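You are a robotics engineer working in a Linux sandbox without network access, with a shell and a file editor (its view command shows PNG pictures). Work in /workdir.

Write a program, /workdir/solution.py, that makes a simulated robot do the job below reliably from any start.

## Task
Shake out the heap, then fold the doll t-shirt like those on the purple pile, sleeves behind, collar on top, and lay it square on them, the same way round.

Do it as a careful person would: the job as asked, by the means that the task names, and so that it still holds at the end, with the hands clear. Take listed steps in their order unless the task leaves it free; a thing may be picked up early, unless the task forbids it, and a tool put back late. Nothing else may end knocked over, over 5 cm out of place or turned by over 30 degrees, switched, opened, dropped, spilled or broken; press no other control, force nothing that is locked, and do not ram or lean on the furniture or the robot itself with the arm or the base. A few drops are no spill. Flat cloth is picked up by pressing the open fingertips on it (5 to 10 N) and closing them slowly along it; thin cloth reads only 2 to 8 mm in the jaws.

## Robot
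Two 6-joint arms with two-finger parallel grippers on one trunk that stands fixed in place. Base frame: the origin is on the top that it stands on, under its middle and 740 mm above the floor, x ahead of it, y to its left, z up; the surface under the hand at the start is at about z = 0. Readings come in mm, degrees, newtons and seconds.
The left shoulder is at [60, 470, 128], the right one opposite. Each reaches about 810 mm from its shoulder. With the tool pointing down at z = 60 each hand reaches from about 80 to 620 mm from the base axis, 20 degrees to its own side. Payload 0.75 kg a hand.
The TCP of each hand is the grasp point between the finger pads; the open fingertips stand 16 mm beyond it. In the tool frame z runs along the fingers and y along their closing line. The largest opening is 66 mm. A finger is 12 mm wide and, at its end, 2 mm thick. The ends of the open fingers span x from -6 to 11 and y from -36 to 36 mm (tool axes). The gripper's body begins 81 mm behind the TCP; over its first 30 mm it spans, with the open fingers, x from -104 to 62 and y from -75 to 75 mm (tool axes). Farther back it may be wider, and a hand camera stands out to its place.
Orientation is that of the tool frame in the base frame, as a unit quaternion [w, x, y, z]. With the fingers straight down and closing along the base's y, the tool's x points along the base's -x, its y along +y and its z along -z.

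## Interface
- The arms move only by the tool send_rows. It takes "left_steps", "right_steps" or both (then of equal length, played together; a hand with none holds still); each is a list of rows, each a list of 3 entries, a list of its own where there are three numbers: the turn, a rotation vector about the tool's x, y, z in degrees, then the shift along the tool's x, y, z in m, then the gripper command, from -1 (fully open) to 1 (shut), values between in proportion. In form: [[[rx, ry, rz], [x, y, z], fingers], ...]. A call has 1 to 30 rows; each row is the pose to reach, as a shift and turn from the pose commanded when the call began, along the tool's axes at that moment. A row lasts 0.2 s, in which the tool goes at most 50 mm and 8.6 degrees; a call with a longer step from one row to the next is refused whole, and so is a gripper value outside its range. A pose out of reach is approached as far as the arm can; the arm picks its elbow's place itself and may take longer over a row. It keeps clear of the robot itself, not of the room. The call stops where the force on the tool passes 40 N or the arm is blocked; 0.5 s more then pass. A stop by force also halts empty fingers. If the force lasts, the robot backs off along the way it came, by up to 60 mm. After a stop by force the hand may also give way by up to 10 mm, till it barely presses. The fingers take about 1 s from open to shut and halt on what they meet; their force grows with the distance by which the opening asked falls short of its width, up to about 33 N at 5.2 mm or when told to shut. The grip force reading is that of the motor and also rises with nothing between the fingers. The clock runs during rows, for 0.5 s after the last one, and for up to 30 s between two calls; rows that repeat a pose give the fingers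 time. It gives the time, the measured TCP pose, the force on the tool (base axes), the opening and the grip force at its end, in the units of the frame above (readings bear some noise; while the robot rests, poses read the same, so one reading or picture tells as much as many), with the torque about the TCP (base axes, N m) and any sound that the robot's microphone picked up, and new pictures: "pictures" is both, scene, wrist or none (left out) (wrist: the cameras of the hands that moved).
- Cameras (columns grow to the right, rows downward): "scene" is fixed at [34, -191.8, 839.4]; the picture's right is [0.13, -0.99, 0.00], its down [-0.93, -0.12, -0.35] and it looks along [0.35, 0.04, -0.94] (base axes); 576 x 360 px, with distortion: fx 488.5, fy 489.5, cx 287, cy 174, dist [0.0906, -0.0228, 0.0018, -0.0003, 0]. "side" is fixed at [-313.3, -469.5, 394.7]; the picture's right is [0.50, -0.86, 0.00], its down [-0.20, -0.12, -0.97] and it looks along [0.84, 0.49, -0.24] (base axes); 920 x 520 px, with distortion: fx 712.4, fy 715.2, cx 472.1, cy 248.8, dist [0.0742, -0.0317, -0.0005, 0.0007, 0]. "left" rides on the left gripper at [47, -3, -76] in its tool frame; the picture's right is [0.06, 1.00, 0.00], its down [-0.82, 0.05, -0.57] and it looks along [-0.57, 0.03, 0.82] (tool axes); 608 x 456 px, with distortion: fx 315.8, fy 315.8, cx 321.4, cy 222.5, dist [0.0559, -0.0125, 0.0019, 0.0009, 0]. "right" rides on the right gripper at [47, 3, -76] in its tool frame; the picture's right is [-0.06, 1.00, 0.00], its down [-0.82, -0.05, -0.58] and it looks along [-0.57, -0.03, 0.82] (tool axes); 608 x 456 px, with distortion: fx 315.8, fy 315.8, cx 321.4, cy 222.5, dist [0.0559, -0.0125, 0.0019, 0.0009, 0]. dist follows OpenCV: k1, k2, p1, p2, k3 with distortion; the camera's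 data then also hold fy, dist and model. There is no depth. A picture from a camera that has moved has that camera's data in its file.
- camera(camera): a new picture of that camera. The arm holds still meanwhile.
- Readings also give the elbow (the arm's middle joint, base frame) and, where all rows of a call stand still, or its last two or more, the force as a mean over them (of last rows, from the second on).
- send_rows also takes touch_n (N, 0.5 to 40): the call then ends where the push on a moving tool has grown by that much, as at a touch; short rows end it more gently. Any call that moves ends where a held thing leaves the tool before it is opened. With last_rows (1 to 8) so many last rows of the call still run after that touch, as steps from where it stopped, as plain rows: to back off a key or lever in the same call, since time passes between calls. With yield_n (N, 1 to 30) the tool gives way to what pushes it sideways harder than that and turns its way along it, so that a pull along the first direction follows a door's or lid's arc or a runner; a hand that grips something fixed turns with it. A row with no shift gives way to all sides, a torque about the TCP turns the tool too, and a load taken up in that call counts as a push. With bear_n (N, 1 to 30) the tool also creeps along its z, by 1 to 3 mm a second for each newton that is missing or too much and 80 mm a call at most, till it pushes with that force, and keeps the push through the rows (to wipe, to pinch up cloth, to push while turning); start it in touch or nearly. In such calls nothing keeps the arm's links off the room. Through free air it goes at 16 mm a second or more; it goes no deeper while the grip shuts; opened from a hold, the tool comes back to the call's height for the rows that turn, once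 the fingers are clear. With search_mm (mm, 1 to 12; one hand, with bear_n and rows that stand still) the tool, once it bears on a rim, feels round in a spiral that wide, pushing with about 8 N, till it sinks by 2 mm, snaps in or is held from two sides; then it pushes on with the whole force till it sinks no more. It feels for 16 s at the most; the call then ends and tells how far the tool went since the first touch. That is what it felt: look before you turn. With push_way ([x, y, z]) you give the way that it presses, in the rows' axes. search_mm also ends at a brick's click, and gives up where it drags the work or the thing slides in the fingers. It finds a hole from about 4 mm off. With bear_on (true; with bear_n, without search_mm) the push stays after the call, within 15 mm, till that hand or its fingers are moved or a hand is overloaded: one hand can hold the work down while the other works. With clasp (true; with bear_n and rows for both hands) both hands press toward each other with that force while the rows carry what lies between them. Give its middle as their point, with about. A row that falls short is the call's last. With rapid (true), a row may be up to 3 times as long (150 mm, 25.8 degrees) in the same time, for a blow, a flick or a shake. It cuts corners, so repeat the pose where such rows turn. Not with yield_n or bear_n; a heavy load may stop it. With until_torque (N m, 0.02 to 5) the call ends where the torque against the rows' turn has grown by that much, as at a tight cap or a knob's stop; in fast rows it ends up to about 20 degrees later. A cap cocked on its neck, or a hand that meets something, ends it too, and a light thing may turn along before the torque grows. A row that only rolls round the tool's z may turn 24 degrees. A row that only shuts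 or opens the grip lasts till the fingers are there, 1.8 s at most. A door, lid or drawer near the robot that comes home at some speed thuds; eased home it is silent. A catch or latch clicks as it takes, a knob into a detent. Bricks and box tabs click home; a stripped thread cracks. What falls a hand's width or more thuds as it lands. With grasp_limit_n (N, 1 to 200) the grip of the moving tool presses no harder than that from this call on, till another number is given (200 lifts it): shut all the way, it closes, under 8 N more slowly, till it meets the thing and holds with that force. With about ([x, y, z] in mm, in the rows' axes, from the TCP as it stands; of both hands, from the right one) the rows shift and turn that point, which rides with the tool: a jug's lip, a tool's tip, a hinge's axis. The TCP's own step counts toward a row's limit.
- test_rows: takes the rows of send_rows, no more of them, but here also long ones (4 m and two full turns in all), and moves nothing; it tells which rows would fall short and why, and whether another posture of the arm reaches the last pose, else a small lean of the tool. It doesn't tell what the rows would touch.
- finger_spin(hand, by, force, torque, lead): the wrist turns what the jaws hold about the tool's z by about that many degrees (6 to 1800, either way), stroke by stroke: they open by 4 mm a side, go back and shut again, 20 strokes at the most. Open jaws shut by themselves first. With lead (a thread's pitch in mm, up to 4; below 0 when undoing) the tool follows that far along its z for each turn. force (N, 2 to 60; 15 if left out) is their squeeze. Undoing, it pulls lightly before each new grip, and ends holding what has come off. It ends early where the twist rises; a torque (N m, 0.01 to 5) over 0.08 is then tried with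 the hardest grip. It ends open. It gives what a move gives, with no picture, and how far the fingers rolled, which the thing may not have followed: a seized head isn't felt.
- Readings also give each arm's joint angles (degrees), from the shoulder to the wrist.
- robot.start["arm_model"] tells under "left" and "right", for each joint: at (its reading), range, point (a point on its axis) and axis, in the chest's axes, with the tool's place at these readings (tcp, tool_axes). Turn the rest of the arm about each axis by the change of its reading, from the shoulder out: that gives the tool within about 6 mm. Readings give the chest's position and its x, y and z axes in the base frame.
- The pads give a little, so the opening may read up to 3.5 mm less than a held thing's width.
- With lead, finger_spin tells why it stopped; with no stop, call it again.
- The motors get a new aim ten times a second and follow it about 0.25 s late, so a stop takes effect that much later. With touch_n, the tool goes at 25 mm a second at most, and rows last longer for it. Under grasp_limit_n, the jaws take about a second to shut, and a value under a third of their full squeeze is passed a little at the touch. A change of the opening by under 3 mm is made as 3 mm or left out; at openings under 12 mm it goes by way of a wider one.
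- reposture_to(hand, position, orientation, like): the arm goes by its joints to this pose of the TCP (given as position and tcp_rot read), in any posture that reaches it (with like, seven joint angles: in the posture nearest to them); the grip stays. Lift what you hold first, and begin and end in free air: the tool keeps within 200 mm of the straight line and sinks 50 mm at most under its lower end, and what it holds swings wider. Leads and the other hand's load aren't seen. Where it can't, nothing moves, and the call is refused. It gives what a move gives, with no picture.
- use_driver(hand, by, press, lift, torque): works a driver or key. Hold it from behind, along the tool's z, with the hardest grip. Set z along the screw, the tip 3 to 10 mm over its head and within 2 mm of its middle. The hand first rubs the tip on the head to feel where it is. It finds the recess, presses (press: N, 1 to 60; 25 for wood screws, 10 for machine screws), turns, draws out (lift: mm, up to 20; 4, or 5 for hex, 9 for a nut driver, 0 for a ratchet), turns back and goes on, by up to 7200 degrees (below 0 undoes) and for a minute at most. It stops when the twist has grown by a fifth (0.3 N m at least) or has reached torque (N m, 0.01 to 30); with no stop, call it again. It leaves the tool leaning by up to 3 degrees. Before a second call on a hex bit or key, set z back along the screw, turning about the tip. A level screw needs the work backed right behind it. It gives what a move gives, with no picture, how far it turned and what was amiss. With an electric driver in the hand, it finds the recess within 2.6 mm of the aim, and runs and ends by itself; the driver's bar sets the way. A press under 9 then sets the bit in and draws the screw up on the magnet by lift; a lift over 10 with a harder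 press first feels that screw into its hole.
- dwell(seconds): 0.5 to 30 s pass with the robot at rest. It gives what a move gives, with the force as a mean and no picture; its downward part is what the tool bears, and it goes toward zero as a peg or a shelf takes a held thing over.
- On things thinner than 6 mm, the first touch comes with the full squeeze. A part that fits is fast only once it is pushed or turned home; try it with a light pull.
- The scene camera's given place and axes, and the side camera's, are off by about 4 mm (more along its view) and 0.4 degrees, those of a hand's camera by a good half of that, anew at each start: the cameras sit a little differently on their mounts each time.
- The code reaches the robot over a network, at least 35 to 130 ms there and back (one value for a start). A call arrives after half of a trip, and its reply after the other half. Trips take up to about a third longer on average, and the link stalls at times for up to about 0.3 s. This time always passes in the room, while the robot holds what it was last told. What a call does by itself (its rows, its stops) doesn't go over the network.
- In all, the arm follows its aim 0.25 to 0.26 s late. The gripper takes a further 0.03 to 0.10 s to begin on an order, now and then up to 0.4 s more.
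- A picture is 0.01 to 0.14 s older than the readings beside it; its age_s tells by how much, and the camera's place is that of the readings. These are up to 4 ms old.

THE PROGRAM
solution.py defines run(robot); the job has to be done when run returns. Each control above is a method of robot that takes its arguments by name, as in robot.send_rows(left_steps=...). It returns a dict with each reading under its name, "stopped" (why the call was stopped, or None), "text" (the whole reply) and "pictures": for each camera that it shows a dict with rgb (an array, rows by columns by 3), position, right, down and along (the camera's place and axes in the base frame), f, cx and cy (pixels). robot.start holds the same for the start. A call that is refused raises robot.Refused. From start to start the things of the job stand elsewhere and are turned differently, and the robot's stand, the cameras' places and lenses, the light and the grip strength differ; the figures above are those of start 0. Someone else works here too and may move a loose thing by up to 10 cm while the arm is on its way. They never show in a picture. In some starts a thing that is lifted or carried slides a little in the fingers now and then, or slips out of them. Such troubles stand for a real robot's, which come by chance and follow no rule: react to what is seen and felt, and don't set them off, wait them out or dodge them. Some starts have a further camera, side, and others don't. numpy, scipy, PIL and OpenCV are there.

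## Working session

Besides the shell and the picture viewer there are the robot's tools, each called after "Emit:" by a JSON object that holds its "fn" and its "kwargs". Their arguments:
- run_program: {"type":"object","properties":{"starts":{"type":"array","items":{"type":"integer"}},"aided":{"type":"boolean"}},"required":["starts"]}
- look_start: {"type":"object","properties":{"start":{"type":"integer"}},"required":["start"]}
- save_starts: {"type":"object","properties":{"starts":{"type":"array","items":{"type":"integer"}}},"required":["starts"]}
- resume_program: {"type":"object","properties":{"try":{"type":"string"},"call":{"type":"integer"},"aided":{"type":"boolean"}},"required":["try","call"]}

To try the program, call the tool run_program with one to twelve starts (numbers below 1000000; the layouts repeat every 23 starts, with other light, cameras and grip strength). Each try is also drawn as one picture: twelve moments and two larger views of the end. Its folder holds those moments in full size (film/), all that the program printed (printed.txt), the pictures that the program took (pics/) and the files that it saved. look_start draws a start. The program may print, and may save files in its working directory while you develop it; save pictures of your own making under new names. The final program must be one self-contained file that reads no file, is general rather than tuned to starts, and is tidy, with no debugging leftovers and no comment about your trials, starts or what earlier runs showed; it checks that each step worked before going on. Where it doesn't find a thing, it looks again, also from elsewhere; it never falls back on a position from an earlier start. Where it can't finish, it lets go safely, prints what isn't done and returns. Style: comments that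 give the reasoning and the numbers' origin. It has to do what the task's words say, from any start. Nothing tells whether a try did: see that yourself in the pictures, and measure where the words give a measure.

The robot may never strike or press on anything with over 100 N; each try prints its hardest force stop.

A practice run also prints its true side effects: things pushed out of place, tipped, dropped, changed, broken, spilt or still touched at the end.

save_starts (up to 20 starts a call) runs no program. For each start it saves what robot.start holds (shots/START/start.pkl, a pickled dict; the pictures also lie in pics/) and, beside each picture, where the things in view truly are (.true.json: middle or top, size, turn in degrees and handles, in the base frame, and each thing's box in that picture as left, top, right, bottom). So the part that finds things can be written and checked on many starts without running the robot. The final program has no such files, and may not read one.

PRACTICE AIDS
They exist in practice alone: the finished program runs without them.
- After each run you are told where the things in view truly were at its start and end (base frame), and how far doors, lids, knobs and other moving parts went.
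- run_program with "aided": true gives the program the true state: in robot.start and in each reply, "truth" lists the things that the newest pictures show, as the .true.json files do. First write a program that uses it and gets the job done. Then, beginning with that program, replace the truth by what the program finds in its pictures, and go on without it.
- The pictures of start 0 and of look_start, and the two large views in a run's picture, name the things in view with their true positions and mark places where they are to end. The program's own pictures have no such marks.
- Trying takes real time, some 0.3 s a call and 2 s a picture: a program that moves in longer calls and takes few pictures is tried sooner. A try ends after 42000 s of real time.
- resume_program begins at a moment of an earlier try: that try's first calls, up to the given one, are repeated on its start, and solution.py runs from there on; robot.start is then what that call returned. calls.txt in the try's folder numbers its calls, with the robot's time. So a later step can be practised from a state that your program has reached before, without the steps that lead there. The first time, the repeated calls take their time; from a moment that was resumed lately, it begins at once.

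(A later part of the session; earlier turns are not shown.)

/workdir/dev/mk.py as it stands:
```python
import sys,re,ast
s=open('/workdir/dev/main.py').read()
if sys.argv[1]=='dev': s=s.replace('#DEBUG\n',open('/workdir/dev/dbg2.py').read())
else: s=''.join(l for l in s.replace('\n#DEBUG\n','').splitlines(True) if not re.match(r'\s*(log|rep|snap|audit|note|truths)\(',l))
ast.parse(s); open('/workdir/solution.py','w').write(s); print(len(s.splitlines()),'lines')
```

```bash
cd /workdir && wc -l dev/main.py dev/dbg2.py dev/mk.py dev/fake.py dev/t3.py && sed -n 1,420p dev/main.py
```

```text
  939 dev/main.py
   42 dev/dbg2.py
    5 dev/mk.py
   28 dev/fake.py
   25 dev/t3.py
 1039 total
"""Shake out a doll t-shirt, fold it like those on the pile and lay it square on them.

The heap is lifted by its sleeves, shaken, laid face up and smoothed. Both sides are tucked under, which leaves a strip
with the sleeves behind. The strip is then lifted at its waist and drawn over the pile, which halves it, collar on top.
Folds in this cloth spring open unless two hands lead them, and the left hand cannot reach the pile's place, so the
pile is pushed to the strip for that step and pushed back afterwards.

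Lengths are in mm and angles in degrees, in the base frame, unless a comment says otherwise.
"""
from collections import namedtuple

import cv2
import numpy as np
from scipy.spatial.transform import Rotation as Rot

#DEBUG


class Halt(Exception):
    """A step did not work."""


# ---------------------------------------------------------------- geometry
UP = np.array([0.0, 0.0, 1.0])
NIL = np.zeros(2)


def unit(deg):
    return np.array([np.cos(np.radians(deg)), np.sin(np.radians(deg))])


def heading(v):
    return float(np.degrees(np.arctan2(v[1], v[0])))


def wrap(deg):
    return (deg + 180.0) % 360.0 - 180.0


def at(xy, z):
    return np.array([xy[0], xy[1], float(z)])


def leaning(lean):
    return cv2.Rodrigues(np.radians([lean[1], -lean[0], 0.0]))[0]


class Frame:
    """A place on the table. For a shirt, ahead is the way from hem to collar; its coordinates are (ahead, left)."""

    def __init__(self, origin, angle):
        self.origin, self.angle = np.array(origin, float), wrap(angle)
        self.ahead, self.left = unit(angle), unit(angle + 90.0)

    def place(self, points):
        return self.origin + np.asarray(points, float) @ np.array([self.ahead, self.left])

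    def local(self, points):
        return (np.asarray(points, float) - self.origin) @ np.array([self.ahead, self.left]).T

    def toward(self, other, part):
        return Frame(self.origin + part * (other.origin - self.origin), self.angle + part * wrap(other.angle - self.angle))

    def miss(self, other):
        """How far the other frame is off: ahead, to the left and in angle."""
        return np.append(self.local(other.origin), wrap(other.angle - self.angle))


class Pose(namedtuple('Pose', 'tip yaw lean width')):
    """A hand's pose: the point between the fingertips, the way that its camera faces (across the closing line), the
    tilt from straight down as a vector toward where the fingers point, and the opening."""

    @property
    def axes(self):
        c, s = unit(self.yaw)
        return leaning(self.lean) @ np.array([[-c, -s, 0.0], [-s, c, 0.0], [0.0, 0.0, -1.0]])

    def but(self, **changes):
        return self._replace(**changes)

    def shifted(self, xy, z=0.0):
        return self.but(tip=self.tip + at(xy, z))

    def raised(self, z):
        return self.shifted(NIL, z)

    def toward(self, other, part):
        return Pose(*(a + part * (b - a) for a, b in zip(self[:3], other[:3])), other.width)


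# ---------------------------------------------------------------- the arms and their room
HANDS = ('left', 'right')
TIP, WIDEST = 16.0, 66.0  # fingertips beyond the TCP, and the largest opening, as specified
SHOULDER = {'left': np.array([60.0, 470.0, 128.0]), 'right': np.array([60.0, -470.0, 128.0])}
UPPER_ARM, FOREARM, HAND = 306.0, 300.0, 216.0  # link lengths of the arm model; HAND is wrist to fingertips
# Balls (centre in tool axes from the fingertips, radius) that cover fingers, rail, camera, motor and wrist.
HAND_BALLS = np.array([[0, 0, -20, 18], [0, 20, -60, 25], [0, -20, -60, 25], [0, 48, -108, 30], [0, -48, -108, 30],
                       [0, 0, -115, 42], [52, 0, -92, 18], [-95, 0, -135, 38], [0, 0, -170, 42], [0, 0, -216, 48]], float)
# The workplace's fixtures: its two walls, the foot of the mast at the origin, and the right arm's base plate.
BACK_WALL, SIDE_WALL, MAST_FOOT, BASE_PLATE = 690.0, -630.0, 55.0, 105.0


def radial(hand, xy):
    return heading(np.asarray(xy[:2]) - SHOULDER[hand][:2])


def elbow_of(hand, wrist):
    d = wrist - SHOULDER[hand]
    r, span = np.hypot(d[0], d[1]), np.linalg.norm(d)
    cosine = (span ** 2 + UPPER_ARM ** 2 - FOREARM ** 2) / (2 * span * UPPER_ARM)
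    rise = np.arctan2(d[2], r) + np.arccos(np.clip(cosine, -1, 1))
    return SHOULDER[hand] + UPPER_ARM * at(d[:2] / r * np.cos(rise), np.sin(rise))


def wrist_angles(hand, pose):
    """The wrist's bend, the tool's roll, and how far the tool dips under the forearm's line."""
    _, closing, along = pose.axes.T
    wrist = pose.tip - HAND * along
    forearm = (wrist - elbow_of(hand, wrist)) / FOREARM
    dip = along @ np.cross(at(unit(radial(hand, wrist) + 90.0), 0.0), forearm)
    hinge = np.cross(forearm, along)
    return np.degrees([np.arccos(np.clip(along @ forearm, -1, 1)),
                       np.arctan2(np.cross(hinge, closing) @ along, hinge @ closing), np.arcsin(np.clip(dip, -1, 1))])


def strain(hand, pose):
    """0 where the arm takes the pose with ease, else roughly how many mm it is beyond that."""
    axes = pose.axes
    wrist = pose.tip - HAND * axes[:, 2]
    elbow = elbow_of(hand, wrist)
    bend, _, dip = wrist_angles(hand, pose)
    lowest = (pose.tip[2] + HAND_BALLS[3:, :3] @ axes[2] - HAND_BALLS[3:, 3]).min()
    excess = (np.linalg.norm(wrist - SHOULDER[hand]) - 585.0,  # 20 short of the stretched arm
              150.0 - np.linalg.norm((wrist - SHOULDER[hand])[:2]),  # nearer, the hand meets its own arm
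              4.0 * (bend - 120.0),  # the wrist's stop
              4.0 * (15.0 - dip),  # near a straight wrist the forearm spins round
              -512.0 - elbow[1], 240.0 - elbow[2],  # the elbow stays off the side wall and over the things on the table
              22.0 - lowest)  # the hand's body stays over the cloth
    return sum(max(0.0, e) for e in excess)


def eased(hand, pose):
    """The pose, leant toward or away from the shoulder just enough to be in easy reach."""
    least = strain(hand, pose)
    best, outward = pose, unit(radial(hand, pose.tip))
    for extra in sorted(np.arange(-50.0, 76.0, 1.5), key=abs):
        if least == 0:
            break
        option = pose.but(lean=pose.lean + extra * outward)
        excess = strain(hand, option)
        if excess < least:
            least, best = excess, option
    return best


def balls(hand, pose):
    centres = pose.tip + HAND_BALLS[:, :3] @ pose.axes.T
    forearm = np.linspace(centres[-1], elbow_of(hand, centres[-1]), 5)[1:]
    return np.vstack([centres, forearm]), np.append(HAND_BALLS[:, 3], [38.0] * 4)


def clearance(left, right):
    (a, ra), (b, rb) = balls('left', left), balls('right', right)
    return (np.linalg.norm(a[:, None] - b, axis=-1) - ra[:, None] - rb).min()


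def room(hand, pose):
    """The gap from hand and forearm to the walls and to the mast, which leans backward above its foot."""
    centres, radii = balls(hand, pose)
    x, y, z = centres.T
    mast = np.hypot(x + 0.25 * np.maximum(z - 100.0, 0.0), y) - MAST_FOOT
    return (np.min([mast, y - SIDE_WALL, BACK_WALL - x], axis=0) - radii).min()


def rows_between(a, b, step, turn):
    ra, rb = a.axes, b.axes
    shift = np.linalg.norm(b.tip - a.tip - TIP * (rb[:, 2] - ra[:, 2]))
    return max(1, int(np.ceil(max(shift / step, np.degrees(Rot.from_matrix(ra.T @ rb).magnitude()) / turn))))


class Arms:
    """Moves the hands through poses. Rows count from the commanded pose, so that pose is tracked here."""

    def __init__(self, robot):
        self.robot = robot
        self.reading = dict(robot.start)
        self.pose = {hand: self.measured(hand) for hand in HANDS}

    def width(self, hand):
        return self.reading[hand + '_grip_width']

    def measured(self, hand):
        w, x, y, z = self.reading[hand + '_tcp_rot']
        axes = Rot.from_quat([x, y, z, w]).as_matrix()
        tip = np.array(self.reading[hand + '_position']) + TIP * axes[:, 2]
        lean = np.degrees(np.arccos(np.clip(-axes[2, 2], -1, 1))) * unit(heading(axes[:, 2]))
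        yaw = heading(leaning(lean).T @ axes[:, 1]) - 90.0
        return Pose(tip, radial(hand, tip) + wrap(yaw - radial(hand, tip)), lean, self.width(hand))

    def picture(self, camera):
        reply = self.robot.camera(camera=camera)
        self.reading.update(reply)
        return reply['pictures'][camera]

    def steps(self, hand, poses):
        base = self.pose[hand].axes
        origin = self.pose[hand].tip - TIP * base[:, 2]
        return [[np.degrees(Rot.from_matrix(base.T @ pose.axes).as_rotvec()).tolist(),
                 (base.T @ (pose.tip - TIP * pose.axes[:, 2] - origin) / 1000.0).tolist(),
                 float(np.clip(1.0 - 2.0 * pose.width / WIDEST, -1, 1))] for pose in poses]

    def play(self, rows, **options):
        """Send one pose a row for each hand; False where the robot stopped early."""
        audit(self, rows)
        for first in range(0, len(next(iter(rows.values()))), 30):
            batch = {hand: poses[first:first + 30] for hand, poses in rows.items()}
            try:
                reply = self.robot.send_rows(**{hand + '_steps': self.steps(hand, batch[hand]) for hand in batch}, **options)
            except self.robot.Refused as why:
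                raise Halt(f'a move was refused: {why}')
            self.reading.update(reply)
            note(reply)
            cut_short = reply['stopped'] or 'out of reach' in reply['text']
            for hand, poses in batch.items():
                self.pose[hand] = poses[-1]
                if cut_short:
                    self.pose[hand] = self.measured(hand).but(width=poses[0].width)
                elif 'bear_n' in options:  # the command has crept to about 7 mm below the touch
                    self.pose[hand] = poses[-1].but(tip=at(poses[-1].tip, self.measured(hand).tip[2] - 7.0))
            if cut_short:
                return False
        return True

    def attempt(self, ways, step=45.0, rest=0, **options):
        """Go through each hand's poses, leg by leg together, at most step mm and 8.4 degrees a row."""
        rows = {hand: [self.pose[hand]] for hand in ways}
        for leg in range(max(len(way) for way in ways.values())):
            start = {hand: rows[hand][-1] for hand in ways}
            goal = {hand: eased(hand, way[min(leg, len(way) - 1)]) for hand, way in ways.items()}
            count = max(max(rows_between(start[hand], goal[hand], 0.95 * step, 7.5),
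                            int(abs(goal[hand].yaw - start[hand].yaw) / 7.5)) for hand in ways)
            for part in np.arange(1, count + 1) / count:
                last = {hand: rows[hand][-1] for hand in ways}
                aim = {hand: eased(hand, start[hand].toward(goal[hand], part)) for hand in ways}
                pieces = max(rows_between(last[hand], aim[hand], step, 8.4) for hand in ways)
                for hand in ways:
                    rows[hand] += [last[hand].toward(aim[hand], (k + 1) / pieces) for k in range(pieces)]
        return self.play({hand: poses[1:] + poses[-1:] * rest for hand, poses in rows.items()}, **options)

    def move(self, ways, **options):
        if not self.attempt(ways, **options):
            raise Halt('a move was stopped: ' + str(self.reading['stopped'] or 'out of reach'))

    def press(self, rows, force):
        """Play rows while the fingertips bear down on what is under them."""
        down = np.mean([self.pose[hand].axes.T @ -UP for hand in rows], axis=0)
        return self.play(rows, bear_n=force, push_way=(down / np.linalg.norm(down)).tolist())

    def pinch(self, hands):
        """Gather flat cloth: a second to build up 7 N, then close slowly, with a slight shift that keeps rows short."""
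        parts = [0.0] * 5 + [0.14, 0.28, 0.42, 0.56, 0.68] + [1.0] * 4
        poses = {hand: self.pose[hand] for hand in hands}
        if not self.press({hand: [pose.shifted(4.0 * part * unit(pose.yaw + 90.0)).but(width=(1 - part) * pose.width)
                                  for part in parts] for hand, pose in poses.items()}, 7.0):
            self.press({hand: [self.pose[hand].but(width=0.0)] * 5 for hand in hands}, 7.0)


# Out of the scene camera's sight of the working area; ALOFT also bares the right side, where the pile lies.
PARK = {'left': Pose(np.array([300.0, 390.0, 190.0]), -20.0, NIL, 44.0),
        'right': Pose(np.array([380.0, -480.0, 190.0]), 0.0, NIL, 44.0)}
ALOFT = Pose(np.array([450.0, -505.0, 360.0]), 0.0, np.array([45.0, 0.0]), WIDEST)


def park(arms, aloft=False):
    """Rise over everything on the table (the full pile is 75 high), then draw aside."""
    goals = dict(PARK, right=ALOFT) if aloft else PARK
    arms.move({hand: [pose.but(tip=at(pose.tip, max(pose.tip[2], 95.0))), goals[hand]] for hand, pose in arms.pose.items()},
              step=48)


# ---------------------------------------------------------------- seeing: pictures become maps of the table
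CELL = 2.0
ORIGIN = np.array([0.0, -660.0])
GRID = np.stack(np.meshgrid(np.arange(370) * CELL, np.arange(500) * CELL, indexing='ij'), -1) + ORIGIN
NOTHING = np.zeros(GRID.shape[:2], bool)


def project(picture, points):
    d = points - picture['position']
    depth = d @ picture['along']
    x, y = d @ picture['right'] / np.maximum(depth, 1), d @ picture['down'] / np.maximum(depth, 1)
    k1, k2, p1, p2, k3 = picture.get('dist', np.zeros(5))
    r2 = np.minimum(x * x + y * y, 2.5)  # farther out the lens's polynomial would fold back into the picture
    gain = 1 + r2 * (k1 + r2 * (k2 + r2 * k3))
    u = picture['cx'] + picture['f'] * (x * gain + 2 * p1 * x * y + p2 * (r2 + 2 * x * x))
    v = picture['cy'] + picture.get('fy', picture['f']) * (y * gain + p1 * (r2 + 2 * y * y) + 2 * p2 * x * y)
    return np.where(depth > 1, u, -1).astype(np.float32), v.astype(np.float32)


class View:
    """What a picture shows of a level plane at this height. Cells that are neither cloth nor wood are unknown."""
    LAYERS = ('purple', 'orange', 'cloth', 'wood')

    def __init__(self, picture, height, offset=NIL, hidden=NOTHING):
        self.camera, self.height = np.array(picture['position']), height
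        u, v = project(picture, np.dstack([GRID + offset, np.full(GRID.shape[:2], height)]))
        rgb = cv2.GaussianBlur(picture['rgb'].astype(np.float32), (0, 0), 0.6)
        self.inside = (u >= 0) & (v >= 0) & (u <= rgb.shape[1] - 1) & (v <= rgb.shape[0] - 1)
        # Ratios of colours do not change with shade. log(blue / green) is about 0.5 on the cloth, 0 on the robot,
        # -0.3 on the wood and below -0.75 on the print; the limits lie between these.
        tone = np.log(cv2.remap(rgb, u, v, cv2.INTER_LINEAR) + 4.0)
        blue, red, shown = tone[..., 2] - tone[..., 1], tone[..., 0] - tone[..., 1], self.inside & ~hidden
        self.purple = shown & (blue > 0.14) & (red > 0.08)
        self.orange = shown & (blue < -0.58) & (red > 0.4)
        self.cloth = self.purple | (shown & (red > 0.36))
        self.wood = shown & ~self.cloth & (blue < -0.12) & (tone[..., 1] > np.log(64.0))

    @property
    def known(self):
        return self.cloth | self.wood

    def fill(self, other):
        for layer in self.LAYERS + ('inside',):
            setattr(self, layer, np.where(self.inside, getattr(self, layer), getattr(other, layer)))


def sample(field, points):
    index = np.clip(np.round((points - ORIGIN) / CELL).astype(int), 0, np.array(field.shape) - 1)
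    return field[index[..., 0], index[..., 1]]


def depth_map(mask, known=True):
    """Distance to the mask's edge, positive inside. Borders with unknown cells do not count as its edge."""
    inside, outside = (cv2.distanceTransform(m.astype(np.uint8), cv2.DIST_L2, 5) for m in (mask | np.logical_not(known), ~mask))
    return CELL * np.clip(np.where(mask, inside, -outside), -100, 100)


def blobs(mask, least):
    """The mask's connected parts of at least this area, largest first, without specks and holes."""
    mask = cv2.morphologyEx(mask.astype(np.uint8), cv2.MORPH_OPEN, cv2.getStructuringElement(cv2.MORPH_ELLIPSE, (5, 5)))
    contours = sorted(cv2.findContours(mask, cv2.RETR_EXTERNAL, cv2.CHAIN_APPROX_NONE)[0], key=cv2.contourArea, reverse=True)
    return [cv2.drawContours(np.zeros_like(mask), [contour], -1, 1, -1) > 0
            for contour in contours if cv2.contourArea(contour) * CELL ** 2 >= least]


def purple_things(view):
    return [blob for blob in blobs(view.cloth, 3000.0) if (view.purple & blob).sum() > 0.4 * blob.sum()]


def outline(mask):
    contour = max(cv2.findContours(mask.astype(np.uint8), cv2.RETR_EXTERNAL, cv2.CHAIN_APPROX_NONE)[0], key=len)
    return contour[:, 0, ::-1] * CELL + ORIGIN


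def offset_between(view, other, xy, radius, reach):
    """The shift from where one view has the cloth round xy to where the other has it, and how well they then agree.

    Arms and cameras are each off by some mm. A hand's camera shares its hand's error, so its view is the one to aim by.
    """
    cells = int(reach / CELL)
    seen = (other.purple.astype(np.float32) - other.wood - other.orange) * (np.linalg.norm(GRID - xy[:2], axis=-1) < radius)
    i, j = np.nonzero(seen)
    if not len(i):
        return NIL, 0.0
    known = view.known & (view.purple | view.orange | view.wood)
    expected = np.pad(np.clip(depth_map(view.purple, known) / 4.0, -1, 1) * known, cells).astype(np.float32)
    window = np.s_[i.min():i.max() + 1 + 2 * cells, j.min():j.max() + 1 + 2 * cells]
    seen = seen[i.min():i.max() + 1, j.min():j.max() + 1]
    overlap = cv2.matchTemplate(np.abs(expected[window]), np.abs(seen), cv2.TM_CCORR)
    score = cv2.matchTemplate(expected[window], seen, cv2.TM_CCORR) / np.maximum(overlap, 0.3 * len(i))
    shifts = -CELL * np.stack(np.meshgrid(*[np.arange(-cells, cells + 1)] * 2, indexing='ij'), -1)
    # Along a straight edge all shifts fit alike; the small price on length then picks the shortest.
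    best = np.unravel_index(np.argmax(score - 0.09 * (shifts ** 2).sum(-1) / reach ** 2), score.shape)
    return shifts[best], float(score[best])


def overlook(arms, hand, spot):
    """A picture of the spot by the hand's camera, which sees it 24 degrees off the tool's axis, just over the fingers."""
    out, distance = radial(hand, spot), np.linalg.norm(spot - SHOULDER[hand][:2])
    stand = np.clip(distance - 100.0, 260.0, 560.0)
    lean = np.degrees(np.arctan2(distance - stand, 210.0)) - 24.0
    arms.move({hand: [Pose(at(SHOULDER[hand][:2] + stand * unit(out), 210.0), out, lean * unit(out), WIDEST)]}, step=48)
    return arms.picture(hand)


# ---------------------------------------------------------------- seeing: patterns fitted to the maps
def mirrored(side):
    return [(a, -b) for a, b in reversed(side)]


def edge_points(line):
    """Points and outward normals along a line that runs anticlockwise round the cloth."""
    points, normals = [], []
    for a, b in zip(np.array(line[:-1], float), np.array(line[1:], float)):
        length = np.linalg.norm(b - a)
        count = max(2, int(length / 10))
        points += [a + (b - a) * (k + 0.5) / count for k in range(count)]
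        normals += [np.array([b[1] - a[1], a[0] - b[0]]) / length] * count
    return np.array(points), np.array(normals)


def fit_edges(parts, centre, reach, angles):
    """The frame in which lines best match the edges of their masks, and the mean misfit.

    parts holds (mask, known, line). The first line's middle is sought within reach of centre.
    """
    patterns = [edge_points(line) for _, _, line in parts]
    anchor = patterns[0][0].mean(0)
    probes = [(np.where(known, depth_map(mask, known), np.nan),
               np.vstack([points - 4 * normals, points + 4 * normals]) - anchor, np.repeat([4.0, -4.0], len(points)))
              for (mask, known, _), (points, normals) in zip(parts, patterns)]

    def misfit(spots, angle):  # a stray edge counts 15 at most and an unknown one 4, as a poor match
        turning = np.array([unit(angle), unit(angle + 90.0)])
        errors = np.hstack([np.abs(sample(depth, spots[:, None] + points @ turning) - wanted) for depth, points, wanted in probes])
        return np.nan_to_num(np.minimum(errors, 15.0), nan=4.0).mean(1)

    def best_of(centre, reach, step, choices):
        spots = centre + np.stack(np.meshgrid(*[np.arange(-reach, reach + 0.1, step)] * 2), -1).reshape(-1, 2)
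        table = np.array([misfit(spots, angle) for angle in choices])
```

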